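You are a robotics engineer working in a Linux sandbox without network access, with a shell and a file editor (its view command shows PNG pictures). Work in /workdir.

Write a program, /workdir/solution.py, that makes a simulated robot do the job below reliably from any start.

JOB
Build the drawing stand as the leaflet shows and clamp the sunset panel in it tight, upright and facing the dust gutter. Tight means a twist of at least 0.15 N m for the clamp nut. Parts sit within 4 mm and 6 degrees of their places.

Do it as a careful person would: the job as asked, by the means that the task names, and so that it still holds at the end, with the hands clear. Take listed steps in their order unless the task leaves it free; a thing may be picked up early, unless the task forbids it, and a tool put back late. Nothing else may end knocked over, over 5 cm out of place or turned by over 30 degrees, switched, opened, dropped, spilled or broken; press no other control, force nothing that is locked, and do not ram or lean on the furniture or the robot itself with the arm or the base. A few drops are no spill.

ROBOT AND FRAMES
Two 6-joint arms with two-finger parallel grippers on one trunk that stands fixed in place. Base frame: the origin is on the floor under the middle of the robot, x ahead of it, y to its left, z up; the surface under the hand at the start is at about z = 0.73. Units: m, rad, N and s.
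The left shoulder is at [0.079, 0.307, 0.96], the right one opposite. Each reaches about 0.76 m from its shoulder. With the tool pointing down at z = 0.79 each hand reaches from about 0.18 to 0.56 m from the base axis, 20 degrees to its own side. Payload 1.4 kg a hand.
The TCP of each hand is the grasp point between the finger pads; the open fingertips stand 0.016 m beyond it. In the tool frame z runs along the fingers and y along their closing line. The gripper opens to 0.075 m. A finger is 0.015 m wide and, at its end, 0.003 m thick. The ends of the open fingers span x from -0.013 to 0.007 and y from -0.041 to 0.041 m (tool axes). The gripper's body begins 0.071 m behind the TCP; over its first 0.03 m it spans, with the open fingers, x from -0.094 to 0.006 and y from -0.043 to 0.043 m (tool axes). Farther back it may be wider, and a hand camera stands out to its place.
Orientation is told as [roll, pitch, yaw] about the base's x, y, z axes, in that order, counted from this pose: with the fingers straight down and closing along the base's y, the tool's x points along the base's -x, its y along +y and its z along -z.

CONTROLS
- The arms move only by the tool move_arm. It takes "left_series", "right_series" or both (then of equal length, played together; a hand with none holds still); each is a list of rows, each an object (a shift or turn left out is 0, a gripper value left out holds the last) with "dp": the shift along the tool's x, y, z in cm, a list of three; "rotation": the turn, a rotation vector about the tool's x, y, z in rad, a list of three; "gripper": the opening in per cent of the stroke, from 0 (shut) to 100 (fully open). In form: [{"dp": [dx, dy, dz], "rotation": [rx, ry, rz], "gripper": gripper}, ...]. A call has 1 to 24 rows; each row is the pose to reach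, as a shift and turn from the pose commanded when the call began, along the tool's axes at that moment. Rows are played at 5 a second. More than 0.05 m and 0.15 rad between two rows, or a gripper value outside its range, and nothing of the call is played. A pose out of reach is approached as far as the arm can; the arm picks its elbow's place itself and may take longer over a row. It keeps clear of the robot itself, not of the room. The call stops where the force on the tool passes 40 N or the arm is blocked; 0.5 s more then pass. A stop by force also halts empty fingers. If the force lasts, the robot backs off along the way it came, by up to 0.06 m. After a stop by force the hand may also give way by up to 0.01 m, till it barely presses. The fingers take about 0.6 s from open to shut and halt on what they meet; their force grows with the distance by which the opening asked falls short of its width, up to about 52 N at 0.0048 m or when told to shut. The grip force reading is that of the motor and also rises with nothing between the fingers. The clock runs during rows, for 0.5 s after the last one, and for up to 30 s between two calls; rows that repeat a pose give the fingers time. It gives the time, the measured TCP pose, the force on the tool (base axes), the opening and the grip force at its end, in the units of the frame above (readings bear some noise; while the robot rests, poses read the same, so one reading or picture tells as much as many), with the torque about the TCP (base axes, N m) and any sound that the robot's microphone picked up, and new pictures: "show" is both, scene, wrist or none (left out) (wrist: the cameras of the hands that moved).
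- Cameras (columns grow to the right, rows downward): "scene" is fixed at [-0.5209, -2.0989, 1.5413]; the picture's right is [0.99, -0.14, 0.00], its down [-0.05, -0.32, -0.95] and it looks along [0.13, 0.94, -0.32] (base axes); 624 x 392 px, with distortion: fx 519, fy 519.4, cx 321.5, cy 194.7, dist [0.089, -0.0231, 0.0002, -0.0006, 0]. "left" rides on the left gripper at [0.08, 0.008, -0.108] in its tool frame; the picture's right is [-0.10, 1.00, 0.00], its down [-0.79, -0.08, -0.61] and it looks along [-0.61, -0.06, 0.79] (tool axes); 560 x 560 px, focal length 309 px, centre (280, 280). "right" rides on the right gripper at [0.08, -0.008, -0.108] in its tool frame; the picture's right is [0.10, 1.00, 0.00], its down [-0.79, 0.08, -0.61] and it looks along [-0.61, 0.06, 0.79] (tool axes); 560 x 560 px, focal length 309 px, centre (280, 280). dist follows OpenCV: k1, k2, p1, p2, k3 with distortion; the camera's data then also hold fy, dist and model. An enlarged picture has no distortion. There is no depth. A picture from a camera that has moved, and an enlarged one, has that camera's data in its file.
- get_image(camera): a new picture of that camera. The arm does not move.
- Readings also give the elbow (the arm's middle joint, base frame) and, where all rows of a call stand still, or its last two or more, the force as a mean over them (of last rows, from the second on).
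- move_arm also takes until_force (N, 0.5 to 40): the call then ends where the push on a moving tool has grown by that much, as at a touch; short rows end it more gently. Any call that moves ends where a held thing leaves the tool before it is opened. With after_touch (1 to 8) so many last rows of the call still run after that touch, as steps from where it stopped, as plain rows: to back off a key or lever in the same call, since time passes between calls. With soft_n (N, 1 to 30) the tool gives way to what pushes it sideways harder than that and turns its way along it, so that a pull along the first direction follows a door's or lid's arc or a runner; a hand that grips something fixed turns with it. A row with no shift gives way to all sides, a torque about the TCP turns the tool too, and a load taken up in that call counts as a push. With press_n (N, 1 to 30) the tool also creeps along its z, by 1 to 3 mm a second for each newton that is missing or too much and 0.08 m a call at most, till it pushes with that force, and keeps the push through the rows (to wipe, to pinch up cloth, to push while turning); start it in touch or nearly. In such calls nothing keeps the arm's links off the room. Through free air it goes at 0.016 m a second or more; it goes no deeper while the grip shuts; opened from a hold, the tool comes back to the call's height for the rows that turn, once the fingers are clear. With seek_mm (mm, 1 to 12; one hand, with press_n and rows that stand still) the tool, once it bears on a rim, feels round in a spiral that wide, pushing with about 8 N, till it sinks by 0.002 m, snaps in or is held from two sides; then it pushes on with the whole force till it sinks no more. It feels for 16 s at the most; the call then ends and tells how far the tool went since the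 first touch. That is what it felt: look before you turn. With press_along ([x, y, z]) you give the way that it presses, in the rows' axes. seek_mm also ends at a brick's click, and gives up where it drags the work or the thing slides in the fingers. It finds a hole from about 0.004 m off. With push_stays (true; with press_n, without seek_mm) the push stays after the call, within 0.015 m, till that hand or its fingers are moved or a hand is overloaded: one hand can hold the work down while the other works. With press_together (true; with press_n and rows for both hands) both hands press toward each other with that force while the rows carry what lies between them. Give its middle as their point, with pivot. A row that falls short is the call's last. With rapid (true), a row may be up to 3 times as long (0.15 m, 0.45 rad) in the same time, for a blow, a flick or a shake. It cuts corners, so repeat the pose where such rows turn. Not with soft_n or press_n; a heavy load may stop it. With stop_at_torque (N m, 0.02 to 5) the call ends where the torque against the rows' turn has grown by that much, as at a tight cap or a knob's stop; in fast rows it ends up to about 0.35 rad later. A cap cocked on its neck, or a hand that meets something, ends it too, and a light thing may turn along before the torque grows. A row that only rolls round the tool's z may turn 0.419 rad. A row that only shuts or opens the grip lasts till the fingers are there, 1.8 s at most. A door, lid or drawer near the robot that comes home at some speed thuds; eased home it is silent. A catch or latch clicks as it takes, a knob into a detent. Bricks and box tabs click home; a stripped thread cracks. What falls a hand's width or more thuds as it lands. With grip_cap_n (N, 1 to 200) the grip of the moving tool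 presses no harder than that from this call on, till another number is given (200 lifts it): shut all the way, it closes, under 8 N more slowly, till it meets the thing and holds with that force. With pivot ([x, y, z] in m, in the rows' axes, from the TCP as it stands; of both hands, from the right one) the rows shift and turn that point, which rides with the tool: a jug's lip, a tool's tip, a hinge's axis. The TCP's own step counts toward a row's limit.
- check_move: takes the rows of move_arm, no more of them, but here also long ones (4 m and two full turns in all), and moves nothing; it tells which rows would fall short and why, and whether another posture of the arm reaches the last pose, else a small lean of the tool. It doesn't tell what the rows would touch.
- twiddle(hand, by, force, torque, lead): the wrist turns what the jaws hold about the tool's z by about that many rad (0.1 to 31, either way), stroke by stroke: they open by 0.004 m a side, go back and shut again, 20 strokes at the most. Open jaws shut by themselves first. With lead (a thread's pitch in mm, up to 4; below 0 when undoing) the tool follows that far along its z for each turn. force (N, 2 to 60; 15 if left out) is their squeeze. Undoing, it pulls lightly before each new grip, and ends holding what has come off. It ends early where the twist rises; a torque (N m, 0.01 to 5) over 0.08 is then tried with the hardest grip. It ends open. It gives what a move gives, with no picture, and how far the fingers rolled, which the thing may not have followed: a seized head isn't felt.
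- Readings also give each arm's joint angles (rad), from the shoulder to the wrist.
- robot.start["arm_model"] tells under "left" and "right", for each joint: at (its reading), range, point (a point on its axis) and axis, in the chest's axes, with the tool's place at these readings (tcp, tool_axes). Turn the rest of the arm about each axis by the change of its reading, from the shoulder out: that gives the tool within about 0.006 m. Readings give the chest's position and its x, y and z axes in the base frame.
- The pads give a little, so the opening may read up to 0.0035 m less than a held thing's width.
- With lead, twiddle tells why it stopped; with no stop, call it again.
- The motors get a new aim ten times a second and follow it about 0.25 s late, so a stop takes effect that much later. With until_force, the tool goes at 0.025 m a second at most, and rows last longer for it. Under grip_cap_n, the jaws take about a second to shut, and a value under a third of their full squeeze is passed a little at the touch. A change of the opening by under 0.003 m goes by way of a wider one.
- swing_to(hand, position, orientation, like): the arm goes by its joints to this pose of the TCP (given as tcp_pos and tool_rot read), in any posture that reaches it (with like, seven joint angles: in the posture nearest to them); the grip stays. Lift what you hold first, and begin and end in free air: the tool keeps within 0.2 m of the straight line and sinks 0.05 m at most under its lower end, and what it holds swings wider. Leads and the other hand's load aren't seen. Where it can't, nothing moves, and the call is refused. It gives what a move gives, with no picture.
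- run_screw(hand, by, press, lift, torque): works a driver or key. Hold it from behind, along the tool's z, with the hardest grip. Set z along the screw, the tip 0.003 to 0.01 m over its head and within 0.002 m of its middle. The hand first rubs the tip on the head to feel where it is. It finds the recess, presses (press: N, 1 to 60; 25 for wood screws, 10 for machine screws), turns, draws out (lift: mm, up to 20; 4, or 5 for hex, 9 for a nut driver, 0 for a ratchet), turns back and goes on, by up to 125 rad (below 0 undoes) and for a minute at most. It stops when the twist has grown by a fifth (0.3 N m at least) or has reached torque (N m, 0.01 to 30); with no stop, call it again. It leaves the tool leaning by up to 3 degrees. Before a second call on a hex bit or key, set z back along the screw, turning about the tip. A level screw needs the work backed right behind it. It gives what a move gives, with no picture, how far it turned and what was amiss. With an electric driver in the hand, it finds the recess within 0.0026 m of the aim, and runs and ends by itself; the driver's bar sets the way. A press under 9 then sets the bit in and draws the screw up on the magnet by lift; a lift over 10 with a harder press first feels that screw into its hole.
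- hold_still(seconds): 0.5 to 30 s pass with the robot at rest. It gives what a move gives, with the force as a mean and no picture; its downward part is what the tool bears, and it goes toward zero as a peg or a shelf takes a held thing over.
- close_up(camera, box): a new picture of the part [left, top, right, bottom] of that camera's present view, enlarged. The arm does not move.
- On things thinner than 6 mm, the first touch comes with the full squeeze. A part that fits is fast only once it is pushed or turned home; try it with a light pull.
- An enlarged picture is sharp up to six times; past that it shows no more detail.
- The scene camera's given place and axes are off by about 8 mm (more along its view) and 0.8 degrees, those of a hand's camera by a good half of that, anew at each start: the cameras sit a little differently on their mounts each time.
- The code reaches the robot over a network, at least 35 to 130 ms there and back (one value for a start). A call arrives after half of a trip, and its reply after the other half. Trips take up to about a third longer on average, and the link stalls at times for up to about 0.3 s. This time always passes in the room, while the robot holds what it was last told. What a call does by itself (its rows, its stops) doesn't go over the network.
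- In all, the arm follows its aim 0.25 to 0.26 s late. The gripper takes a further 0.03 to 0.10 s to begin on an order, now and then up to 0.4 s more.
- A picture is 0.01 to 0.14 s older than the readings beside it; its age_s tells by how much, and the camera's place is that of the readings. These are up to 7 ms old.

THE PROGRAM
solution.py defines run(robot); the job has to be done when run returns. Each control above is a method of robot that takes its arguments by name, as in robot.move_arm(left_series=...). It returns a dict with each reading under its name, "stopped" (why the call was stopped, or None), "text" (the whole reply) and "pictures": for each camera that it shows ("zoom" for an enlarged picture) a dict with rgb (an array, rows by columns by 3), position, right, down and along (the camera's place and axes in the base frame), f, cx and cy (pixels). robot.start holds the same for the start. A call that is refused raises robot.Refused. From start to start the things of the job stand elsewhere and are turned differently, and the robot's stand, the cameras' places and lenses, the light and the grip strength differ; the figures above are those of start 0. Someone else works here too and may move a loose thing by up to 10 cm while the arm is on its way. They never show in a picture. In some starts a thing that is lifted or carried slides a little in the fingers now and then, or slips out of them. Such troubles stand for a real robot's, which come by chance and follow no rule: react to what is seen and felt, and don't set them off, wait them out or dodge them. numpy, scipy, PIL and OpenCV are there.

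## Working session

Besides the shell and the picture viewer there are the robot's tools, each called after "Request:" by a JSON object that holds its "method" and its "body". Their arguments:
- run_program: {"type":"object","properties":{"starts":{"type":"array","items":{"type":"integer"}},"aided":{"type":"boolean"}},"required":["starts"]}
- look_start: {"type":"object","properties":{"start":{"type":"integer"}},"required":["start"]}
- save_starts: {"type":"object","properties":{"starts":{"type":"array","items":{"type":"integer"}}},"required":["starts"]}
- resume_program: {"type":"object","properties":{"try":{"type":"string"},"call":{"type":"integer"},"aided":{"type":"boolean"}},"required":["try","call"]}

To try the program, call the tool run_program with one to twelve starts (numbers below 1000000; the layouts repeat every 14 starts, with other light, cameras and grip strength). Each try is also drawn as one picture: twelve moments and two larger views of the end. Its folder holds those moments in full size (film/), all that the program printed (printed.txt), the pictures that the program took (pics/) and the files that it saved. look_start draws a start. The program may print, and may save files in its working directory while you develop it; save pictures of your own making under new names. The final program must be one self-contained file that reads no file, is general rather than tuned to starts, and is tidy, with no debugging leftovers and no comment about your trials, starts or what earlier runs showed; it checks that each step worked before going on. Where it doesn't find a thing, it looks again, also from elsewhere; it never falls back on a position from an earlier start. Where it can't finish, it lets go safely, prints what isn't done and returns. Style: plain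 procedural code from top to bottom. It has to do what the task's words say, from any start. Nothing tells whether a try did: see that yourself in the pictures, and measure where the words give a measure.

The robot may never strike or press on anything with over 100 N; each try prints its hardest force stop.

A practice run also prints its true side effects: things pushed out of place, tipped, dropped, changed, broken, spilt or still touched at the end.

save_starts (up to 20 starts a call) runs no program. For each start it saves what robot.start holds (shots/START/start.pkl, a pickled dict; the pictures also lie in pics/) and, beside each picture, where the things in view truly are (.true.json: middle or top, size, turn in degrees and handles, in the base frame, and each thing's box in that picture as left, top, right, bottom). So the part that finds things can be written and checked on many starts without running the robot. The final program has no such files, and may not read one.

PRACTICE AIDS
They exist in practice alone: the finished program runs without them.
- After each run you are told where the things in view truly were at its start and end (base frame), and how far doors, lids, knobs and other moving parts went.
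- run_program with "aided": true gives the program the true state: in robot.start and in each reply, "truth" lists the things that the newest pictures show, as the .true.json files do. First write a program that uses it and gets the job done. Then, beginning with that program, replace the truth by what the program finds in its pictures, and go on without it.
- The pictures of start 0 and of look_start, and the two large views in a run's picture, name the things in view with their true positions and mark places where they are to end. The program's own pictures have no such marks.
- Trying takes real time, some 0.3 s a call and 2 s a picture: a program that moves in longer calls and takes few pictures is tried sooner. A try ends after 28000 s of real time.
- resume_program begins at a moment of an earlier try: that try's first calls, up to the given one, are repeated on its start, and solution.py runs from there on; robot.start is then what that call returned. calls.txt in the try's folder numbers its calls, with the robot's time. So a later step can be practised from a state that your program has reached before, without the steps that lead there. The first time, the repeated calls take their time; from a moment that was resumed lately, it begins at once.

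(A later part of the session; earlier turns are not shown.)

View /workdir/tmp/a.png

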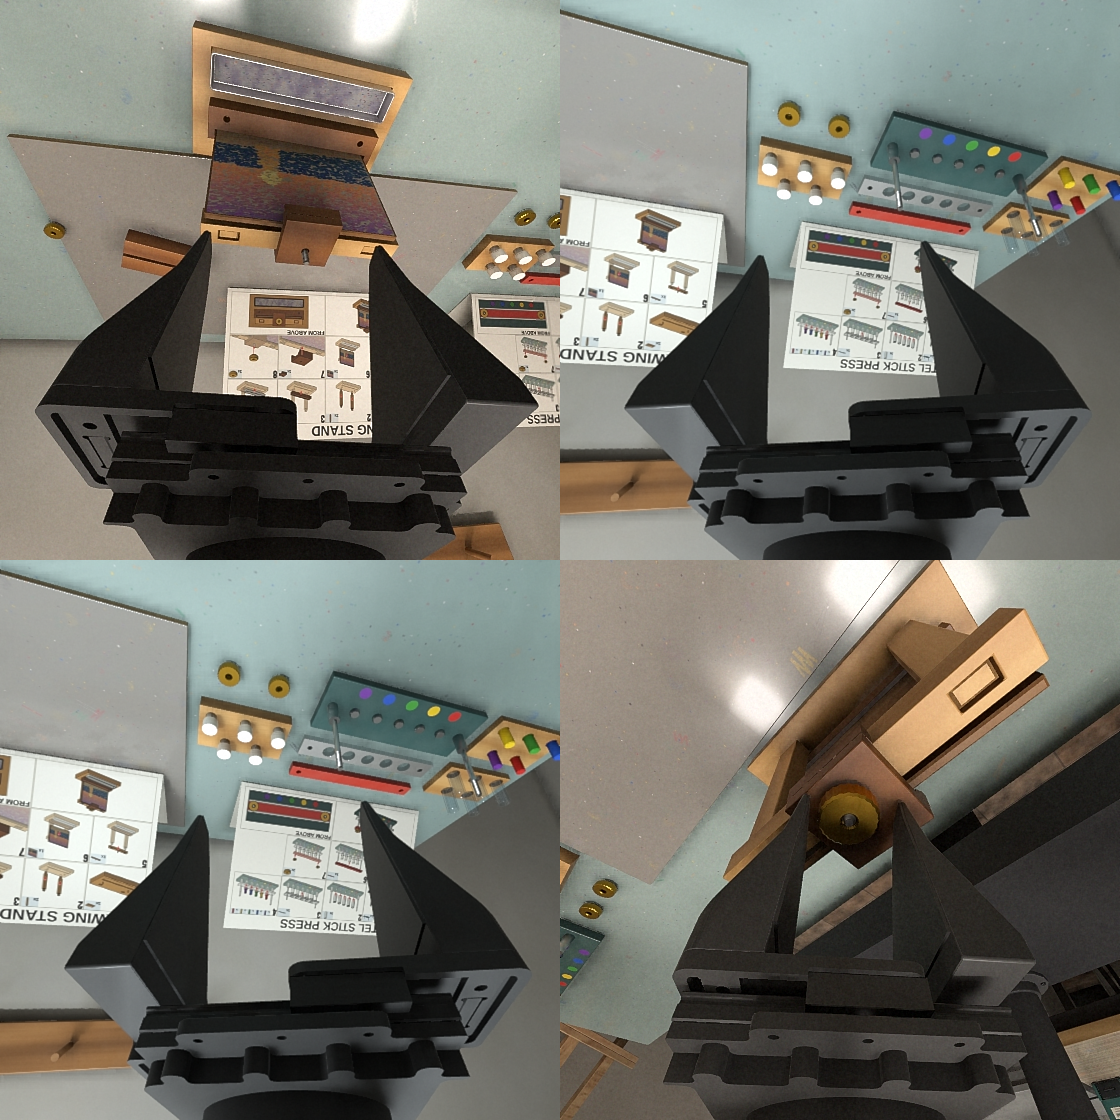

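```bash
cd /workdir && cp -r src tmp/src_1456 && cat src/p1_frames.py src/p2_models.py src/p3_filter.py
```

```text
"""Build the drawing stand and clamp the sunset panel in it.

The hand cameras find the parts by their outlines and follow them by their edges. One Kalman filter holds the
places of all parts and the errors of both arms, so each picture also calibrates the arm that took it.
Poses are 4 x 4 matrices, small motions are twists (shift, then rotation vector), lengths are metres.
"""
import itertools
import math
from types import SimpleNamespace

import cv2
import numpy as np
from scipy.sparse.csgraph import dijkstra
from scipy.spatial.transform import Rotation

PI = math.pi
MM = 1e-3
TABLE_Z = 0.73
BOARD_Z = 0.739
X, Y, Z = 0, 1, 2
inv = np.linalg.inv
norm = np.linalg.norm


class Failed(Exception):
    """A step did not work out."""


# ---------------------------------------------------------------- frames

def frame(position=(0, 0, 0), rotation=np.eye(3)):
    position = np.asarray(position, float)
    T = np.zeros(np.broadcast_shapes(position.shape[:-1], rotation.shape[:-2]) + (4, 4))
    T[..., :3, :3], T[..., :3, 3], T[..., 3, 3] = rotation, position, 1
    return T


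def shift(x=0.0, y=0.0, z=0.0):
    return frame(np.stack(np.broadcast_arrays(x, y, z), -1))


def turn(axis, angle):
    T = np.tile(np.eye(4), np.shape(angle) + (1, 1))
    i, j = (axis + 1) % 3, (axis + 2) % 3
    T[..., i, i] = T[..., j, j] = np.cos(angle)
    T[..., j, i] = np.sin(angle)
    T[..., i, j] = -T[..., j, i]
    return T


def twist(x):
    x = np.array(x, float)
    return frame(x[..., :3], Rotation.from_rotvec(x[..., 3:]).as_matrix())


def untwist(T):
    return np.concatenate([T[..., :3, 3], Rotation.from_matrix(T[..., :3, :3]).as_rotvec()], -1)


def adjoint(T):
    """The matrix that takes a twist from the frame T to the frame in which T is given."""
    R = T[:3, :3]
    return np.block([[R, np.cross(T[:3, 3], R.T).T], [np.zeros((3, 3)), R]])


def apply(T, points):
    return points @ np.swapaxes(T[..., :3, :3], -1, -2) + T[..., None, :3, 3]


def heading(T):
    return math.atan2(T[1, 0], T[0, 0])


def wrap(angle):
    return (angle + PI) % (2 * PI) - PI


def displaced(T, x):
    """A pose shifted, and turned about its own origin, by a twist in the room's axes."""
    return frame(T[..., :3, 3] + x[..., :3], (twist(x) @ T)[..., :3, :3])


def between(A, B, count):
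    """Poses on the straight way from A (left out) to B."""
    return A @ twist(np.arange(1, count + 1)[:, None] / count * untwist(inv(A) @ B))


# ---------------------------------------------------------------- arms

DOWN = turn(Y, PI)
JOINT_AXES = (Z, Y, Y, Y, Z, X)
LINKS = (shift(), shift(0.02), shift(z=0.264), shift(0.245, 0, 0.06), shift(0.074), shift())
FLANGE = shift(0.1663, 0, -0.044) @ turn(Y, PI / 2)
JOINT_LOW = np.array([-2.0, -1.536, -1.536, -1.536, -1.536, -2.059])
JOINT_HIGH = np.array([2.0, 2.059, 1.483, 1.536, 1.536, 2.059])
LINK_MASSES = ((1, 1.4, (0, 0, 0.13)), (2, 1.0, (0.12, 0, 0.05)), (3, 0.47, (0.06, 0, 0)),
               (4, 0.4, (0.02, 0, 0)), (5, 0.6, (0.08, 0, -0.02)))
JOINT_GIVE = np.array([0, 0.8, 0.4, 5.5, 7, 0]) * 1e-3
JOINT_SLACK = np.array([0, 0.6, 0.6, 1.6, 1.7, 0]) * 1e-3


def chain(root, angles):
    """Frames of the six links and, last, of the tool."""
    frames = [root]
    for j in range(6):
        frames.append(frames[-1] @ LINKS[j] @ turn(JOINT_AXES[j], angles[..., j]))
    return frames[1:] + [frames[-1] @ FLANGE]


def solve_chain(root, T):
    """Joint angles for tool poses, and how much farther the arm could stretch."""
    T = inv(root) @ T @ inv(FLANGE)
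    x, y, z = T[..., 0, 3], T[..., 1, 3], T[..., 2, 3]
    swing = np.arctan2(y, x)
    M = turn(Z, -swing) @ T
    pitch = np.arctan2(-M[..., 2, 0], M[..., 0, 0])
    out, up = np.hypot(x, y) - 0.02 - 0.074 * np.cos(pitch), z + 0.074 * np.sin(pitch)
    span, upper, fore = np.hypot(out, up), 0.264, math.hypot(0.245, 0.06)
    bend = np.arccos(np.clip((span ** 2 - upper ** 2 - fore ** 2) / (2 * upper * fore), -1, 1))
    shoulder = np.arctan2(out, up) - np.arctan2(fore * np.sin(bend), upper + fore * np.cos(bend))
    elbow = bend - math.atan2(0.245, 0.06)
    angles = [swing, shoulder, elbow, pitch - shoulder - elbow, np.arcsin(np.clip(M[..., 1, 0], -1, 1)),
              np.arctan2(-M[..., 1, 2], M[..., 1, 1])]
    return np.stack(angles, -1), upper + fore - span


def joint_effects(frames):
    """How each joint (column) shifts and turns the tool."""
    axes = np.stack([F[..., :3, axis] for F, axis in zip(frames, JOINT_AXES)], -1)
    levers = np.stack([(frames[6] - F)[..., :3, 3] for F in frames[:6]], -1)
    return np.concatenate([np.cross(axes, levers, axis=-2), axes], -2)


# The arms are trimmed so that, in one posture, errors of the joints' zeros turn the tool but do not shift it.
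TRIM = -joint_effects(chain(np.eye(4), solve_chain(np.eye(4), shift(0.34, 0, 0.01) @ DOWN)[0]))[:3]


def zero_effects(frames):
    """How far the joints truly turn for an error of each joint's zero (column), with the trim."""
    J = joint_effects(frames)
    transposed = np.swapaxes(J, -1, -2)
    return np.eye(6) + np.linalg.solve(transposed @ J + 1e-4 * np.eye(6), transposed[..., :3]) @ TRIM


def sag(frames):
    """How far the arm's weight bends each joint beyond its reading."""
    torque = np.zeros(frames[6].shape[:-2] + (6,))
    for link, mass, middle in LINK_MASSES:
        at = frames[link][..., :3, :3] @ middle + frames[link][..., :3, 3]
        for j in range(link + 1):
            arm, axis = at - frames[j][..., :3, 3], frames[j][..., :3, JOINT_AXES[j]]
            torque[..., j] += 9.81 * mass * (axis[..., 1] * arm[..., 0] - axis[..., 0] * arm[..., 1])
    return torque * JOINT_GIVE + np.tanh(torque / 0.05) * JOINT_SLACK


def true_angles(hand, joints):
    frames = chain(np.eye(4), joints)
    return joints + zero_effects(frames) @ hand.zero + hand.play + sag(frames)


def true_chain(hand, joints=None):
    """Where the links truly are at these joint readings."""
    return chain(hand.root, true_angles(hand, hand.joints if joints is None else joints))


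def tool_pose(hand):
    return true_chain(hand)[6]


def camera_pose(hand):
    return tool_pose(hand) @ hand.mount


def reach(hand, T):
    """For tool poses: the true joint angles, roughly the readings that go with them, and the room left to the nearest limit."""
    angles, slack = solve_chain(hand.root, T)
    joints, read_slack = solve_chain(frame(TRIM @ hand.zero) @ hand.root, T)
    joints = joints - hand.zero
    rooms = [np.minimum(q - JOINT_LOW, JOINT_HIGH - q).min(-1) + beyond for q, beyond in ((joints, 0), (angles, 0.02))]
    return angles, joints, np.min([*rooms, 10 * slack - 0.01, 18 * read_slack - 8 * slack - 0.01], 0)


def joints_for(hand, T):
    """Joint readings at which the tool truly is at T, and the room left to the nearest limit."""
    angles, joints, room = reach(hand, T)
    for _ in range(5):
        joints = joints + 0.75 * np.clip(angles - true_angles(hand, joints), -0.08, 0.08)
    return joints, room


# ---------------------------------------------------------------- shapes of the things (mm)
# An edge sample is a point, its edge's direction, for the outline of a round thing the signed radius, and a weight:
# the edges on which a thing stands blur into its shadow and count for little.

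def line(a, b, count):
    a, b = np.array(a, float), np.array(b, float)
    t = np.arange(1, count + 1)[:, None] / (count + 1)
    return np.c_[a + t * (b - a), np.tile((b - a) / norm(b - a), (count, 1)), 0 * t, 0 * t + (0.15 if a[2] == b[2] == 0 else 1)]


def rectangle(x0, x1, y0, y1, z, nx, ny):
    return np.vstack([line((x0, y, z), (x1, y, z), nx) for y in (y0, y1)]
                     + [line((x, y0, z), (x, y1, z), ny) for x in (x0, x1)])


def cuboid(box, nx, ny, nz):
    return np.vstack([rectangle(*box[:4], z, nx, ny) for z in box[4:]]
                     + [line((x, y, box[4]), (x, y, box[5]), nz) for x in box[:2] for y in box[2:4]])


def circle(x, y, z, radius, count):
    a = np.arange(count) * 2 * PI / count
    return np.c_[x + radius * np.cos(a), y + radius * np.sin(a), z + 0 * a, -np.sin(a), np.cos(a), 0 * a, 0 * a, 1 + 0 * a]


def rod(x, y, z0, z1, radius, count):
    return np.vstack([line((x, y, z0), (x, y, z1), count) + [0, 0, 0, 0, 0, 0, r, 0] for r in (-radius, radius)])


def carve(box, pockets):
    """Boxes that fill a box but for its pockets (x0, x1, y0, y1, floor)."""
    xs = sorted({*box[0:2], *(v for p in pockets for v in p[0:2])})
    ys = sorted({*box[2:4], *(v for p in pockets for v in p[2:4])})
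    boxes = []
    for y0, y1 in zip(ys, ys[1:]):
        for x0, x1 in zip(xs, xs[1:]):
            top = min([box[5]] + [p[4] for p in pockets if p[0] <= x0 < p[1] and p[2] <= y0 < p[3]])
            if boxes and boxes[-1][1:] == [x0, y0, y1, box[4], top]:
                boxes[-1][1] = x1
            elif top > box[4]:
                boxes.append([x0, x1, y0, y1, box[4], top])
    return boxes


def shape(edges, boxes):
    boxes = np.array(boxes, float).reshape(-1, 3, 2) * MM
    return SimpleNamespace(edges=np.vstack(edges) * [MM, MM, MM, 1, 1, 1, MM, 1], boxes=boxes,
                           bounds=np.c_[boxes[:, :, 0].min(0), boxes[:, :, 1].max(0)])


def base_shape():
    body, recess = [-120, 120, -65, 65, 0, 30], [-101.2, 101.2, -53.2, -16.8, 25.5]
    mortises = [[x - 9.5, x + 9.5, 34.5, 45.5, 8] for x in (-70, 70)]
    edges = [cuboid(body, 30, 18, 5), rectangle(*recess[:4], 30, 24, 6), rectangle(*recess, 12, 3)]
    edges += [rectangle(*m[:4], 30, 7, 5) for m in mortises] + [rod(x, 5, 30, 40, 3, 4) for x in (-80, 80)]
    return shape(edges, carve(body, mortises + [recess]) + [[x - 2, x + 2, 3, 7, 30, 44] for x in (-80, 80)])


def post_shape():
    body = [-12.85, 12.85, -8.9, 8.9, -75, 75]
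    edges = [cuboid(body, 7, 5, 24)]
    for s in (-1, 1):
        edges += [line((x, y, 75 * s), (x, y, 93.5 * s), 5) for x in (-9, 9) for y in (-5, 5)]
        edges.append(rectangle(-7.5, 7.5, -3.5, 3.5, 95 * s, 5, 2))
    return shape(edges, [body, [-9, 9, -5, 5, -93.5, 93.5], [-7.5, 7.5, -3.5, 3.5, -95, 95]])


def ledge_shape():
    body, groove = [-100, 100, -18, 18, 0, 24], [-92.2, 92.2, 6.45, 13.55, 8.5]
    edges = [cuboid(body, 28, 8, 5), rectangle(*groove[:4], 24, 26, 2)]
    return shape(edges + [circle(x, -7, z, 3.6, 12) for x in (-80, 80) for z in (0, 24)], carve(body, [groove]))


def gutter_shape():
    body = [-99.5, 99.5, -16.5, 16.5, 0, 19.5]
    return shape([cuboid(body, 36, 8, 4), rectangle(-97.7, 97.7, -14.3, 14.3, 2, 14, 8)], carve(body, [[-98.5, 98.5, -15.5, 15.5, 2]]))


def rail_shape():
    body, mortises = [-95, 95, -11, 11, 0, 22], [[x - 9.5, x + 9.5, -5.5, 5.5, 0] for x in (-70, 70)]
    edges = [cuboid(body, 30, 6, 6), rod(0, 0, 22, 45, 3, 8)] + [rectangle(*m[:4], z, 6, 4) for m in mortises for z in (0, 22)]
    return shape(edges, carve(body, mortises) + [[-2, 2, -2, 2, 22, 47]])


def panel_shape():
    body, picture_sides = [-90, 90, -3, 3, 0, 163], [line((x, -3, 1), (x, -3, 162), 30) for x in (-88.3, 88.3)]
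    return shape([cuboid(body, 30, 0, 30)] + picture_sides, [body])


def clamp_shape():
    plate = [-25, 25, -26.5, 26.5, 12, 22]
    edges = [rectangle(*plate[:4], 22, 14, 14), rectangle(*plate[:4], 0, 14, 0), circle(0, 7.6, 22, 3.7, 14)]
    edges += [line((x, y, 0), (x, y, 22), 6) for x in plate[:2] for y in plate[2:4]]
    edges += [line((x, -10, 12), (x, 18, 12), 8) for x in plate[:2]]
    return shape(edges, [plate, [-25, 25, -26.5, -23.5, 0, 12], [-25, 25, 21.5, 26.5, 0, 12]])


def nut_shape():
    edges = [circle(0, 0, 14, 13.2, 24), circle(0, 0, 14, 4.2, 12), circle(0, 0, 4, 13.5, 24), circle(0, 0, 0, 9.2, 16),
             rod(0, 0, 4, 14, 13.7, 4)]
    corners = 12.8 * np.exp(1j * np.radians([15, 30, 45, 60, 75]))
    return shape(edges, [[-c.real, c.real, -c.imag, c.imag, 4, 14] for c in corners] + [[-8, 8, -4, 4, 0, 4], [-4, 4, -8, 8, 0, 4]])


def block_shape():
    body = [-70, 70, -35, 35, 0, 28]
    return shape([cuboid(body, 24, 12, 6)], carve(body, [[-70, 70, -3.5, 3.5, 8]]))


def board_shape():
    """Only the near half of the drawing board is used; its frame lies in the middle of its front edge."""
    edges = [line((-370, 0, z), (370, 0, z), 80) for z in (0, 9)] + [line((x, 0, 9), (x, 260, 9), 30) for x in (-370, 370)]
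    return shape(edges, [[-370, 370, 0, 490, 0, 9]])


FINGER_Z = np.array([16, 11, 5, -3, -11, -22, -35, -47, -60])
FINGER_BACK = np.interp(-FINGER_Z, [-16, -5, 37, 52], [-5, -15.5, -54, -94])
FINGER_THICK = np.interp(-FINGER_Z, [-16, -7, 0, 11, 47], [3, 4.4, 5.5, 7.5, 22])


def finger_edges(width):
    """The outline of both fingers as their camera sees it, in the tool's frame."""
    half, edges = width / 2 / MM, []
    for s in (-1, 1):
        edges += [line((5.3, s * (half + 4.4), 6.8), (5.5, s * (half + 7.45), -11.2), 8),
                  line((5.5, s * (half + 7.45), -11.2), (5.9, s * (half + 22.2), -47.2), 16),
                  line((6.7, s * (half + 0.5), 13.55), (6.7, s * (half + 2.5), 13.55), 4),
                  line((-15.45, s * half, 4.8), (-53.85, s * (half + 2.6), -37.2), 20)]
    return np.vstack(edges) * [MM, MM, MM, 1, 1, 1, MM, 1]


def gripper_boxes(width):
    half, boxes = width / 2 / MM, [[-94, 6, -60, 60, -88, -60]]
    for k, s in itertools.product(range(1, len(FINGER_Z)), (-1, 1)):
        boxes.append([FINGER_BACK[k], 7, *sorted((s * half, s * (half + FINGER_THICK[k]))), FINGER_Z[k], FINGER_Z[k - 1]])
    return np.array(boxes).reshape(-1, 3, 2) * MM


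SHAPES = {"base": base_shape(), "post 1": post_shape(), "post 2": post_shape(), "ledge": ledge_shape(),
          "gutter": gutter_shape(), "rail": rail_shape(), "panel": panel_shape(), "clamp": clamp_shape(),
          "nut": nut_shape(), "block": block_shape(), "board": board_shape()}
# The turns that leave a thing as it was, and how the things rest that do not lie on their underside.
SYMMETRIES = {kind: turn(Z, np.arange(count) * 2 * PI / count) for kind, count in
              dict(base=1, ledge=1, gutter=2, rail=2, panel=1, clamp=1, nut=24, block=2, board=1).items()}
SYMMETRIES["post"] = np.array([np.eye(4), turn(X, PI), turn(Y, PI), turn(Z, PI)])
RESTING = {"post": shift(z=0.009) @ turn(X, PI / 2), "panel": shift(z=0.008)}


# ---------------------------------------------------------------- what is known, and how surely
# A hand has 24 states: the place of its root, its joints' zeros, their play, and its camera's mount.
# A thing has 6: its pose, in the frame of what carries it (a hand, another thing, or None for the room).
# The trust in a thing's pose falls below zero when pictures that should show it there do not.

ROOT_DOUBT = [0.002, 0.002, 0.002, 0.005, 0.007, 0.002]
ZERO_DOUBT = [0.012, 0.012, 0.012, 0.055, 0.035, 0.04]
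PLAY_DOUBT = np.array([0.0026, 0.0016, 0.0016, 0.003, 0.003, 0.003])
PLAY_RENEWAL = np.array([1.5, 0.2, 0.1, 0.05, 0.05, 0.05])
MOUNT_DOUBT = [0.005, 0.005, 0.005, 0.006, 0.006, 0.006]
FULL_TRUST = 0.5
ROOT_OFFSET = shift(z=0.005) @ turn(Y, -0.006)


def read_pose(reading, name):
    return frame(reading[name + "_tcp_pos"], Rotation.from_euler("xyz", reading[name + "_tool_rot"]).as_matrix()) @ DOWN


def picture_pose(picture):
    axes = np.c_[picture["right"], picture["down"], picture["along"]]
    return frame(picture["position"], Rotation.from_matrix(axes).as_matrix())


def new_world(robot):
    start, hands, things = robot.start, [], {}
    for name, side in (("left", 1), ("right", -1)):
        shoulder, tool = shift(0.06, 0.3 * side, 0.96), read_pose(start, name)
        mount = inv(tool) @ picture_pose(start["pictures"][name])
        hands.append(SimpleNamespace(
            name=name, side=side, at=24 * len(hands), shoulder=shoulder, root=shoulder @ ROOT_OFFSET,
            zero=np.zeros(6), play=np.zeros(6), given_mount=mount, mount=mount, aim=tool, sees_fingers=False,
            joints=solve_chain(shoulder, tool)[0], width=start[name + "_grip_width"]))
    for name, form in SHAPES.items():
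        things[name] = SimpleNamespace(name=name, kind=name.split()[0], shape=form, at=48 + 6 * len(things),
                                       pose=None, carrier=None, trust=0.0, moves=[], fell=False, sits=False)
    doubt = np.r_[np.tile(np.r_[ROOT_DOUBT, ZERO_DOUBT, PLAY_DOUBT, MOUNT_DOUBT], 2), np.ones(6 * len(things))]
    return SimpleNamespace(robot=robot, reading=start, hands=hands, things=things, cov=np.diag(doubt ** 2),
                           random=np.random.default_rng(0), nut_twist=0.0)


def known(w):
    return [thing for thing in w.things.values() if is_known(thing)]


def is_known(item):
    return item is None or is_hand(item) or (item.pose is not None and is_known(item.carrier))


def other_hand(w, hand):
    return w.hands[hand is w.hands[0]]


def is_hand(carrier):
    return hasattr(carrier, "joints")


def place_of(item):
    """The pose in the room of a thing, of a hand's tool, or of the room itself (None)."""
    if item is None:
        return np.eye(4)
    return tool_pose(item) if is_hand(item) else place_of(item.carrier) @ item.pose


def sensitivity(w, item):
    """How the states move a thing or a tool, as twists in the room's frame."""
    if item is None:
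        return np.zeros((6, len(w.cov)))
    if is_hand(item):
        J = sensitivity(w, None)
        axes = np.array([adjoint(F)[:, 3 + axis] for F, axis in zip(true_chain(item), JOINT_AXES)]).T
        J[:, item.at:item.at + 18] = np.c_[adjoint(item.root), axes @ zero_effects(chain(np.eye(4), item.joints)), axes]
    else:
        J = sensitivity(w, item.carrier)
        J[:, item.at:item.at + 6] = adjoint(place_of(item))
    return J


def as_seen(w, hand, item):
    """The pose of a thing or tool in a hand's camera, and how the states move it there, in its own axes."""
    T, camera = place_of(item), camera_pose(hand)
    J = sensitivity(w, item) - sensitivity(w, hand)
    J[:, hand.at + 18:hand.at + 24] -= adjoint(camera)
    return inv(camera) @ T, adjoint(inv(T)) @ J


def learn(w, fit):
    """Kalman step: a fit with its information has changed the estimate of G times the states, which had this spread."""
    gain = w.cov @ fit.G.T
    step = gain @ np.linalg.solve(fit.spread, fit.change)
    w.cov = w.cov - gain @ np.linalg.solve(np.eye(6) + fit.information @ fit.spread, fit.information) @ gain.T
    w.cov = (w.cov + w.cov.T) / 2
    for hand in w.hands:
        root, zero, play, mount = step[hand.at:hand.at + 24].reshape(4, 6)
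        hand.root, hand.mount = hand.root @ twist(root), hand.mount @ twist(mount)
        hand.zero, hand.play = hand.zero + zero, hand.play + play
    for thing in known(w):
        thing.pose = thing.pose @ twist(step[thing.at:thing.at + 6])


def add_doubt(w, thing, doubt, about=None):
    """The thing may have moved by about this much, in the frame `about` (else the room's axes at its middle)."""
    T = place_of(thing)
    if about is None:
        about = frame(apply(T, thing.shape.bounds.mean(1)[None])[0])
    A = adjoint(inv(T) @ about) * doubt
    w.cov[thing.at:thing.at + 6, thing.at:thing.at + 6] += A @ A.T


def assume(w, thing, carrier, T, doubt, about=None):
    """Start afresh with a thing: it is at T in the room and moves with the carrier."""
    thing.carrier, thing.pose, thing.trust = carrier, inv(place_of(carrier)) @ T, FULL_TRUST
    w.cov[thing.at:thing.at + 6] = w.cov[:, thing.at:thing.at + 6] = 0
    add_doubt(w, thing, doubt, about)


def note_joints(w, hand, joints):
    """Take in an arm's joint readings; a joint that has moved settles anew within its play."""
    moved = abs(joints - hand.joints).sum()
    keep = np.exp(-moved / 1.5 - PLAY_RENEWAL * min(moved / 0.02, 1))
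    play = slice(hand.at + 12, hand.at + 18)
    w.cov[play] *= keep[:, None]
    w.cov[:, play] *= keep
    w.cov[play, play] += np.diag((1 - keep ** 2) * PLAY_DOUBT ** 2)
    hand.joints, hand.play = joints, hand.play * keep


def recall(w, postures):
    """Set the arms, in thought only, to these joint readings."""
    for hand, joints in zip(w.hands, postures):
        note_joints(w, hand, joints)


def snapshot(w):
    return w.cov.copy(), [(item, dict(vars(item))) for item in (*w.hands, *w.things.values())]


def roll_back(w, state):
    w.cov = state[0].copy()
    for item, values in state[1]:
        vars(item).update(values)
```

```bash
cd /workdir && cat src/p5_motion.py src/p6_look.py
```

```text
# ---------------------------------------------------------------- keeping clear

PLATFORM = np.array([[[-0.2, 0.185], [-0.42, 0.42], [0.83, 0.89]]])
TABLE = np.array([[[-1, 2], [-2, 2], [0, TABLE_Z]]])
# In the drawing board's frame: the leaflet that stands on it, and the other kit with its leaflet beside it.
NEIGHBOURS = np.array([[-340, 100, 278 + 24 * k, 480, 0, 80 + 66 * k] for k in range(4)]
                      + [[-1200, -425, 20, 400, 0, 55], [-1200, -590, 0, 400, 0, 170], [-1200, -430, 260, 480, 0, 280]]
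                      ).reshape(-1, 3, 2) * MM
# Balls (x, y, z, radius) that cover the links, by link.
ARM_BALLS = {1: np.array([[0, 0, z, 45] for z in (70, 140, 210, 264)]) * MM,
             2: np.array([[x, 0, min(x, 60), 40] for x in (50, 100, 150, 200, 245)]) * MM,
             3: np.array([[37, 0, 30, 36], [74, 0, 0, 36], [74, 0, 60, 40]]) * MM,
             6: np.array([[-44, 0, z, 33] for z in (-100, -130, -160, -185)]
                         + [[x, y, -76, 17] for x in (-79, -56, -32, -9) for y in (-30, -10, 10, 30)]
                         + [[x, 0, -119, 15] for x in (0, 30, 60)] + [[87, y, -119, 19] for y in (-8, 8)]) * MM}
FINGER_BALLS = np.array([[x, thick / 2, min(z, 14.5), thick / 2] for z, back, thick in zip(FINGER_Z, FINGER_BACK, FINGER_THICK)
                         for x in np.linspace(back + thick / 2, 7 - thick / 2, 3)]) * MM
ARMS_GAP = 0.015


def finger_balls(width):
    finger = FINGER_BALLS + [0, width / 2, 0, 0]
    return np.r_[finger, finger * [1, -1, 1, 1]]


def thing_balls(thing, radius=0.0):
    """Points all through a thing, as balls."""
    axes = [np.linspace(low, high, int((high - low) / 0.03) + 2) for low, high in thing.shape.bounds]
    return np.array(list(itertools.product(*axes, [radius])))


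def moved_balls(T, balls):
    middles = apply(T, balls[:, :3])
    return np.concatenate([middles, np.broadcast_to(balls[:, 3:], middles.shape[:-1] + (1,))], -1)


def arm_balls(hand, angles, width, load=None, slide=0.0):
    frames = chain(hand.root, angles)
    parts = [moved_balls(frames[link], balls) for link, balls in ARM_BALLS.items()]
    parts.append(moved_balls(frames[6], finger_balls(width)))
    if load:
        parts.append(moved_balls(frames[6] @ load.pose, thing_balls(load, slide)))
    return np.concatenate(parts, -2)


def box_distance(points, boxes):
    """How far each point is from the nearest box; below zero inside it."""
    columns = np.ascontiguousarray(points.reshape(-1, points.shape[-1]).T)
    beyond = abs(columns - boxes.mean(2, keepdims=True)) - np.diff(boxes) / 2
    return (np.sqrt((beyond.clip(0) ** 2).sum(1)) + beyond.max(1).clip(max=0)).min(0).reshape(points.shape[:-1])


def gap_to(balls, solids):
    """The least distance of each set of balls from solids (poses with boxes); beyond 5 cm it is only a bound."""
    least = np.ones(balls.shape[:-2])
    for T, boxes in solids:
        points = np.tensordot(balls[..., :3] - T[:3, 3], T[:3, :3], 1)
        gap = box_distance(points, np.c_[boxes[:, :, 0].min(0), boxes[:, :, 1].max(0)][None]) - balls[..., 3]
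        near = gap < 0.05
        if len(boxes) > 1 and near.any():
            gap[near] = box_distance(points[near], boxes) - balls[..., 3][near]
        least = np.minimum(least, gap.min(-1))
    return least


def gap_between(balls, others):
    a, b = balls[..., :3], np.swapaxes(others[..., :3], -1, -2)
    squares = (a * a).sum(-1, keepdims=True) + (b * b).sum(-2, keepdims=True) - 2 * a @ b
    return ((np.sqrt(abs(squares)) - others[..., None, :, 3]).min(-1) - balls[..., 3]).min(-1)


def held_by(w, hand):
    return next((thing for thing in known(w) if thing.carrier is hand), None)


def solids(w, without=()):
    """All that stands still, but for the things with these names."""
    found = [(np.eye(4), PLATFORM), (np.eye(4), TABLE)]
    found += [(place_of(t), t.shape.boxes) for t in known(w) if not is_hand(t.carrier) and t.name not in without]
    if w.things["board"].pose is not None:
        found.append((place_of(w.things["board"]), NEIGHBOURS))
    return found


def clearance(w, hand, joints, slide=0.0):
    """How far the arm keeps from everything at each row of joint readings, even if what it holds slides by so much."""
    other = other_hand(w, hand)
    balls = arm_balls(hand, true_angles(hand, joints), hand.width, held_by(w, hand), slide)
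    others = arm_balls(other, true_angles(other, other.joints), other.width, held_by(w, other))
    return np.minimum(gap_to(balls, solids(w)), gap_between(balls, others) - ARMS_GAP)


JOINT_LEVER = np.array([0.45, 0.45, 0.4, 0.25, 0.2, 0.13])


def apart(postures, others):
    """About how far the arm moves from each of some postures to each of the others."""
    return norm((postures[..., None, :] - others) * JOINT_LEVER, axis=-1)


def in_view(a, b, is_free):
    """Whether the joints can turn evenly from one posture to another."""
    way = np.linspace(a, b, int(norm((a - b) * JOINT_LEVER) / 0.012) + 4)
    return is_free(way[2::5]).all() and is_free(way).all()


def shortest_route(nodes, tolls, is_free):
    """The cheapest free route from the first of these postures to the second, or None."""
    cost, passed = apart(nodes, nodes) + 0.05 + tolls[:, None] + tolls, set()
    for _ in range(120):
        before = dijkstra(cost, indices=1, return_predecessors=True)[1]
        if before[0] < 0:
            break
        route = [0]
        while route[-1] != 1:
            route.append(before[route[-1]])
        for i, j in zip(route, route[1:]):
            if (i, j) not in passed and not in_view(nodes[i], nodes[j], is_free):
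                cost[[i, j]] *= 1.02
                cost[:, [i, j]] *= 1.02
                cost[i, j] = cost[j, i] = 0
                break
            passed.add((i, j))
        else:
            return nodes[route]
    return None


def grown_route(w, hand, nodes, is_free):
    """The same through narrow places: a tree of free steps grows from each end until the two see each other."""
    trees = [[nodes[:1]], [nodes[1:2]]]
    for tree, other in itertools.islice(itertools.cycle((trees, trees[::-1])), 60):
        tips, targets = (np.array([branch[-1] for branch in branches]) for branches in (tree, other))
        steps = w.random.normal([0, 0, 0.03, 0, 0, 0], np.repeat([0.05, 0.15], 3), (16, 6)) * (w.random.random((16, 6)) < 0.5)
        nearby, room = joints_for(hand, displaced(true_chain(hand, w.random.choice(tips, 16))[6], steps))
        aims = np.r_[nearby[room > 0], w.random.choice(nodes, 5), w.random.choice(targets, 2)]
        nearest, distance = apart(aims, tips).argmin(1), apart(aims, tips).min(1, keepdims=True)
        ways = tips[nearest] + np.linspace(0, (aims - tips[nearest]) * 0.12 / distance.clip(0.12), 11)
        for k, count in enumerate(is_free(ways[1:]).cumprod(0).sum(0)):
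            if count > 2:
                tree.append(np.r_[tree[nearest[k]], [ways[count, k]]])
                rest = other[apart(ways[count, k], targets).argmin()][::-1]
                if in_view(ways[count, k], rest[0], is_free):
                    return np.r_[tree[-1], rest][::1 if tree is trees[0] else -1]
    return None


def straightened(route, is_free):
    """A route without the postures that it can do without."""
    kept = [0]
    while kept[-1] < len(route) - 1:
        later = range(len(route) - 1, kept[-1] + 1, -1)
        kept.append(next((k for k in later if in_view(route[kept[-1]], route[k], is_free)), kept[-1] + 1))
    return route[kept]


def free_route(w, hand, goal, gap):
    """Postures, from the present one to the goal, between which the joints can turn evenly without a touch; or None.

    The arm keeps the given gap near both ends, or what little it has there, and a wide one on the way.
    """
    ends, slide = np.array([hand.joints, goal]), max(gap - 0.007, 0)
    end_gaps = clearance(w, hand, ends, slide) - 0.002

    def is_free(postures):
        from_ends = apart(postures, ends)
        needed = np.minimum(end_gaps + 0.05 * from_ends, gap + 0.1 * (from_ends - 0.15).clip(0))
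        return clearance(w, hand, postures, slide) > needed.min(-1).clip(max=0.015)

    tools = true_chain(hand, ends)[6]
    raised = [shift(z=up) @ T @ shift(z=on) for T in tools for up in (0, 0.04, 0.09, 0.15, 0.21) for on in (0.025, 0, -0.06, -0.12)]
    direct = true_chain(hand, np.linspace(*ends, 200))[6]
    aside = displaced(direct, w.random.normal([0, 0, 0.08, 0, 0, 0], np.repeat([0.08, 0.2], 3), (200, 6)))
    spare, room = joints_for(hand, np.r_[raised, aside])
    spare = spare[room > 0.02]
    nodes = np.r_[ends, spare[is_free(spare)]]
    too_high = (true_chain(hand, nodes)[6][:, 2, 3] - tools[:, 2, 3].max()).clip(0) * bool(held_by(w, hand))
    route = shortest_route(nodes, 1.5 * too_high, is_free)
    if route is None:
        route = grown_route(w, hand, nodes, is_free)
    return None if route is None else straightened(route, is_free)


# ---------------------------------------------------------------- moving

STROKE = 0.075
STIFFNESS = np.array([300, 300, 250, 14, 14, 11])
SHAKE = np.outer([1, -0.85, 0.7, -0.55, 0.4, -0.2, 0], [3, 5, -6, 14, -14, 12]) * 1e-3


def take_reading(w, reading):
    w.reading = reading
    for hand in w.hands:
        note_joints(w, hand, solve_chain(hand.shoulder, read_pose(reading, hand.name))[0])
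        hand.width = reading[hand.name + "_grip_width"]


def note_fall(w, thing):
    """A thing has fallen from where it was. It has to be found anew, and may lie on any side."""
    assume(w, thing, None, shift(z=TABLE_Z - corners(thing)[:, 2].min()) @ place_of(thing), NUDGED)
    thing.trust, thing.fell, thing.sits = -FULL_TRUST, True, False


def check_holds(w):
    """Shut a grip that has gone slack again, and see whether the fingers still hold their thing."""
    for hand in w.hands:
        thing = held_by(w, hand)
        if thing and w.reading[hand.name + "_gripper_force"] < 20:
            take_reading(w, w.robot.move_arm(**{hand.name + "_series": [{"gripper": 0}] * 4}))
        if thing and hand.width < 0.0015:
            note_fall(w, thing)
            raise Failed(f"the {thing.name} slipped out of the fingers")


def aimed_joints(hand):
    return solve_chain(hand.shoulder, hand.aim)[0]


def aimed_pose(hand):
    """Where the tool would truly be if nothing held it back."""
    return true_chain(hand, aimed_joints(hand))[6]


def play(w, moves, opening=None, **options):
    """Play rows of joint readings, given as (hand, rows) pairs of equal length. Tells why it stopped, or None."""
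    for first in range(0, len(moves[0][1]), 24):
        series, aims = {}, {}
        for hand, rows in moves:
            aims[hand.name] = chain(hand.shoulder, np.array(rows[first:first + 24]))[6]
            grip = {} if opening is None else {"gripper": float(np.clip(100 * opening / STROKE, 0, 100))}
            series[hand.name + "_series"] = [{"dp": (100 * x[:3]).tolist(), "rotation": x[3:].tolist(), **grip}
                                             for x in untwist(inv(hand.aim) @ aims[hand.name])]
        take_reading(w, w.robot.move_arm(**series, **options))
        for hand, _ in moves:
            hand.aim = read_pose(w.reading, hand.name) if w.reading["stopped"] else aims[hand.name][-1]
        if w.reading["stopped"]:
            break
    check_holds(w)
    return w.reading["stopped"]


def evenly(hand, postures, pace):
    """Rows through these postures, starting at the present aim, with the tool moving `pace` metres a row at most."""
    rows = [aimed_joints(hand)]
    for goal in postures:
        fine = chain(hand.shoulder, np.linspace(rows[-1], goal, 9))[6]
        steps = untwist(inv(fine[:-1]) @ fine[1:])
        longest = 8 * max(norm(steps[:, :3], axis=1).max(), norm(steps[:, 3:], axis=1).max() / 3)
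        rows += list(np.linspace(rows[-1], goal, int(longest / pace) + 2)[1:])
    return rows[1:]


def go_through(w, hand, postures, pace, exactly=False, opening=None):
    """Move through free air. To end exactly, a dying shake frees the joints from their friction."""
    rows = evenly(hand, postures, pace)
    stopped = play(w, [(hand, rows + list(rows[-1] + SHAKE if exactly else []))], opening)
    off = untwist(inv(hand.aim) @ read_pose(w.reading, hand.name))
    if exactly or norm(off[:3]) > 0.004 or norm(off[3:]) > 0.025:
        hand.aim = hand.aim @ twist(off * (0.6 if norm(off[:3]) < 0.002 else 1))
    if stopped or norm(off[:3]) > 0.02 or norm(off[3:]) > 0.1:
        raise Failed(f"the {hand.name} arm did not get there ({stopped or 'it fell short'})")


def travel(w, hand, joints, opening=None):
    """Go to a posture by a way that touches nothing."""
    if norm((joints - hand.joints) * JOINT_LEVER) > 0.003:
        for gap in (0.015, 0.01, 0.005, 0.003):
            route = free_route(w, hand, joints, gap)
            if route is not None:
                break
        else:
            raise Failed(f"the {hand.name} arm has no free way")
        go_through(w, hand, np.repeat(route[1:], 2, 0)[:-1], (gap + 0.005) * (1.5 if held_by(w, hand) else 2.15))
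    if opening is not None and abs(opening - hand.width) > 0.002:
        set_grip(w, hand, opening)


def postures_for(hand, poses):
    joints, room = joints_for(hand, np.array(poses))
    if room.min() < -0.02:
        raise Failed(f"a pose is out of the {hand.name} arm's reach")
    return joints


def straight(A, B):
    step = untwist(inv(A) @ B)
    return between(A, B, int(max(norm(step[:3]) / 0.02, norm(step[3:]) / 0.1)) + 1)


def glide(w, hand, T, pace=0.02, exactly=False, opening=None):
    """Take the tool straight to the pose T."""
    go_through(w, hand, postures_for(hand, straight(tool_pose(hand), T)), pace, exactly, opening)


def settle(w, hand, T, points, tolerance):
    """Correct the tool by its readings until these points (tool frame) are where they would be with it at T."""
    for _ in range(10):
        miss = (apply(tool_pose(hand), points) - apply(T, points)) * [1, 1, 0.6]
        if norm(miss, axis=1).max() < tolerance:
            break
        glide(w, hand, T, 0.008, True)
        tolerance *= 1.08


def press_through(w, hand, rows, **options):
    """Play rows whether or not something holds the tool back. A tremor keeps the joints free."""
    tremor = 0.6 * SHAKE[0] * (-1) ** np.arange(len(rows))[:, None]
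    tremor[-1] = 0
    return play(w, [(hand, rows + tremor)], **options)


def bearing(hand, poses, point, push):
    """Rows that hold the tool at these poses while a point of it (tool frame) pushes down on something this hard."""
    rows = postures_for(hand, poses)
    frames = true_chain(hand, rows)
    at = frames[6][:, :3, :3] @ point + frames[6][:, :3, 3]
    torques = [push * np.cross(at - F[:, :3, 3], F[:, :3, axis])[:, 2] for F, axis in zip(frames, JOINT_AXES)]
    return rows + np.transpose(torques) / STIFFNESS


def relax(w, hand):
    """Stop pressing: aim the tool at where it is."""
    play(w, [(hand, list(hand.joints + 0.6 * SHAKE))])


def set_grip(w, hand, opening, **options):
    play(w, [(hand, [aimed_joints(hand)])], opening, **options)


def park(w, hand):
    travel(w, hand, np.array([0.35 * hand.side, -0.35, 0.2, 1.25, 0, 0]), None if held_by(w, hand) else STROKE)


# ---------------------------------------------------------------- looking

def take_view(w, hand, zoom_on=None):
    """A new picture, enlarged round the given points of the room if they fill only a small part of it."""
    picture = None
    if zoom_on is not None:
        lens = w.robot.start["pictures"][hand.name]
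        size, seen = len(lens["rgb"]), apply(inv(camera_pose(hand)), zoom_on)
        uv = lens["f"] * seen[:, :2] / np.maximum(seen[:, 2:], 0.01) + [lens["cx"], lens["cy"]]
        side = int(max(np.ptp(uv, axis=0).max() + 50, 160))
        if side < 0.8 * size:
            left, top = np.clip((uv.min(0) + uv.max(0) - side) / 2, 0, size - side).astype(int).tolist()
            picture = w.robot.close_up(camera=hand.name, box=[left, top, left + side, top + side])["pictures"]["zoom"]
    picture = picture or w.robot.get_image(camera=hand.name)["pictures"][hand.name]
    note_joints(w, hand, solve_chain(hand.shoulder, picture_pose(picture) @ inv(hand.given_mount))[0])
    return new_view(w, hand, picture)


def loosen(w, thing, scale=1.0):
    """Allow for the thing having slid in the fingers, or having been pushed where it stands."""
    if is_hand(thing.carrier):
        add_doubt(w, thing, scale * np.array([0.006, 0.0015, 0.006, 0.03, 0.15, 0.03]), tool_pose(thing.carrier))
    else:
        add_doubt(w, thing, scale * np.array([0.01, 0.01, 0.002, 0.02, 0.02, 0.08]))


def witness(thing, fit, par=0.42):
    """How much one fit speaks for the thing being there, or against it."""
    return (fit.merit - par) * min(2 * fit.count / len(thing.shape.edges), 1)


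def search_wider(w, view, thing, fit, stand_seen):
    """Look for a thing that fits badly farther from where it should be. Gives the better of the two fits.

    A part of the stand has moved with all of it, unless the stand was clearly seen in its place.
    """
    cov, base = w.cov.copy(), w.things["base"]
    if thing is base and stand_seen:
        return fit
    if thing.sits and stand_seen:
        loosen(w, thing, 0.4)
    else:
        loosen(w, base if thing.sits else thing)
    wider = fit_thing(w, view, thing)
    if wider and wider.share > (0.7 if thing.sits else 0.55) and wider.merit > fit.merit + 0.03:
        return wider
    w.cov = cov
    return fit


def follow_things(w, view, wanted=()):
    """Fit all known things in a view, the surest first. Gives the fits, with `good` set on those learnt from."""
    def sureness(thing):
        points = visible_edges(view, thing.shape, as_seen(w, view.hand, thing)[0], [])[0]
        return len(points) / (1e-6 + w.cov.diagonal()[thing.at:thing.at + 6] @ [1, 1, 1, 0.01, 0.01, 0.01]) ** 0.25

    fits, stand_seen = {}, False
    for thing in sorted(known(w), key=sureness, reverse=True):
        fit = fit_thing(w, view, thing)
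        if fit and fit.count >= 25:
            if thing.name in wanted and (fit.share < 0.65 or fit.support < 0.4 or fit.surprise > 25):
                fit = search_wider(w, view, thing, fit, stand_seen)
            fits[thing.name] = fit
            thing.trust = np.clip(thing.trust + witness(thing, fit, 0.22 if thing.kind == "gutter" else 0.36), -FULL_TRUST, FULL_TRUST)
            fit.good = fit.share > 0.55 and fit.support > 0.25 and fit.surprise < (35 if thing.name in wanted else 18)
            if fit.good:
                learn(w, fit)
                stand_seen |= (thing.sits or thing.kind == "base") and fit.share > 0.75 and fit.count > 60
    return fits


def look(w, hand, thing, *also, zoom_on=None):
    """Take a picture and learn from it, above all about these things. Tells whether it showed the first."""
    fits = follow_things(w, take_view(w, hand, zoom_on), [wanted.name for wanted in (thing, *also)])
    return thing.name in fits and fits[thing.name].good


def corners(thing, T=None):
    return apply(place_of(thing) if T is None else T, np.array(list(itertools.product(*thing.shape.bounds))))


def middle(thing):
    return corners(thing).mean(0)


def doubt_left(w, hand, joints, spot, things):
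    """How unsure the things' places near a spot would still be after a picture from this posture."""
    lens, present = w.robot.start["pictures"][hand.name], hand.joints
    view = SimpleNamespace(f=lens["f"], centre=np.array([lens["cx"], lens["cy"]]), size=len(lens["rgb"]))
    hand.joints, variance = joints, 0
    for thing in things:
        T, information = inv(camera_pose(hand)) @ place_of(thing), np.diag(np.repeat([0.003, 0.01], 3) ** -2.0)
        points, along = visible_edges(view, thing.shape, T, sight_blockers(w, hand, thing))
        if len(points) >= 35:
            J = edge_jacobian(view, T, points, edge_normals(view, T, points, along)[1])
            J = np.sqrt(edge_weights(J, along))[:, None] * J @ adjoint(inv(place_of(thing)) @ frame(spot))
            information += J.T @ J
        variance += inv(information).diagonal()[:3].sum()
    hand.joints = present
    return math.sqrt(variance)


def go_to_see(w, hand, spot, things):
    """Bring a camera to where it sees the things near a spot well. Tells whether there was such a place."""
    side, rise, roll, nearness, dip = w.random.uniform([-PI, 0.1, -1.3, 2.2, 0.1], [PI, 1.45, 1.3, 6, 0.5], (6000, 5)).T
    cameras = frame(spot) @ turn(Z, side) @ turn(X, PI / 2 + rise) @ turn(Z, roll) @ shift(z=-1 / nearness)
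    tools = cameras @ turn(X, -dip) @ inv(hand.mount)
    joints = joints_for(hand, tools[reach(hand, tools)[2] > 0.08])[0]
    joints = joints[clearance(w, hand, joints) > 0.03][:70]
    for posture in sorted(joints, key=lambda posture: doubt_left(w, hand, posture, spot, things))[:3]:
        try:
            travel(w, hand, posture)
            return True
        except Failed:
            continue
    return False


def look_from_afar(w, hand, thing):
    """Go and look at a thing with a free hand, and withdraw again. Tells whether it was there."""
    seen = go_to_see(w, hand, middle(thing), [thing]) and look(w, hand, thing)
    park(w, hand)
    return seen
```

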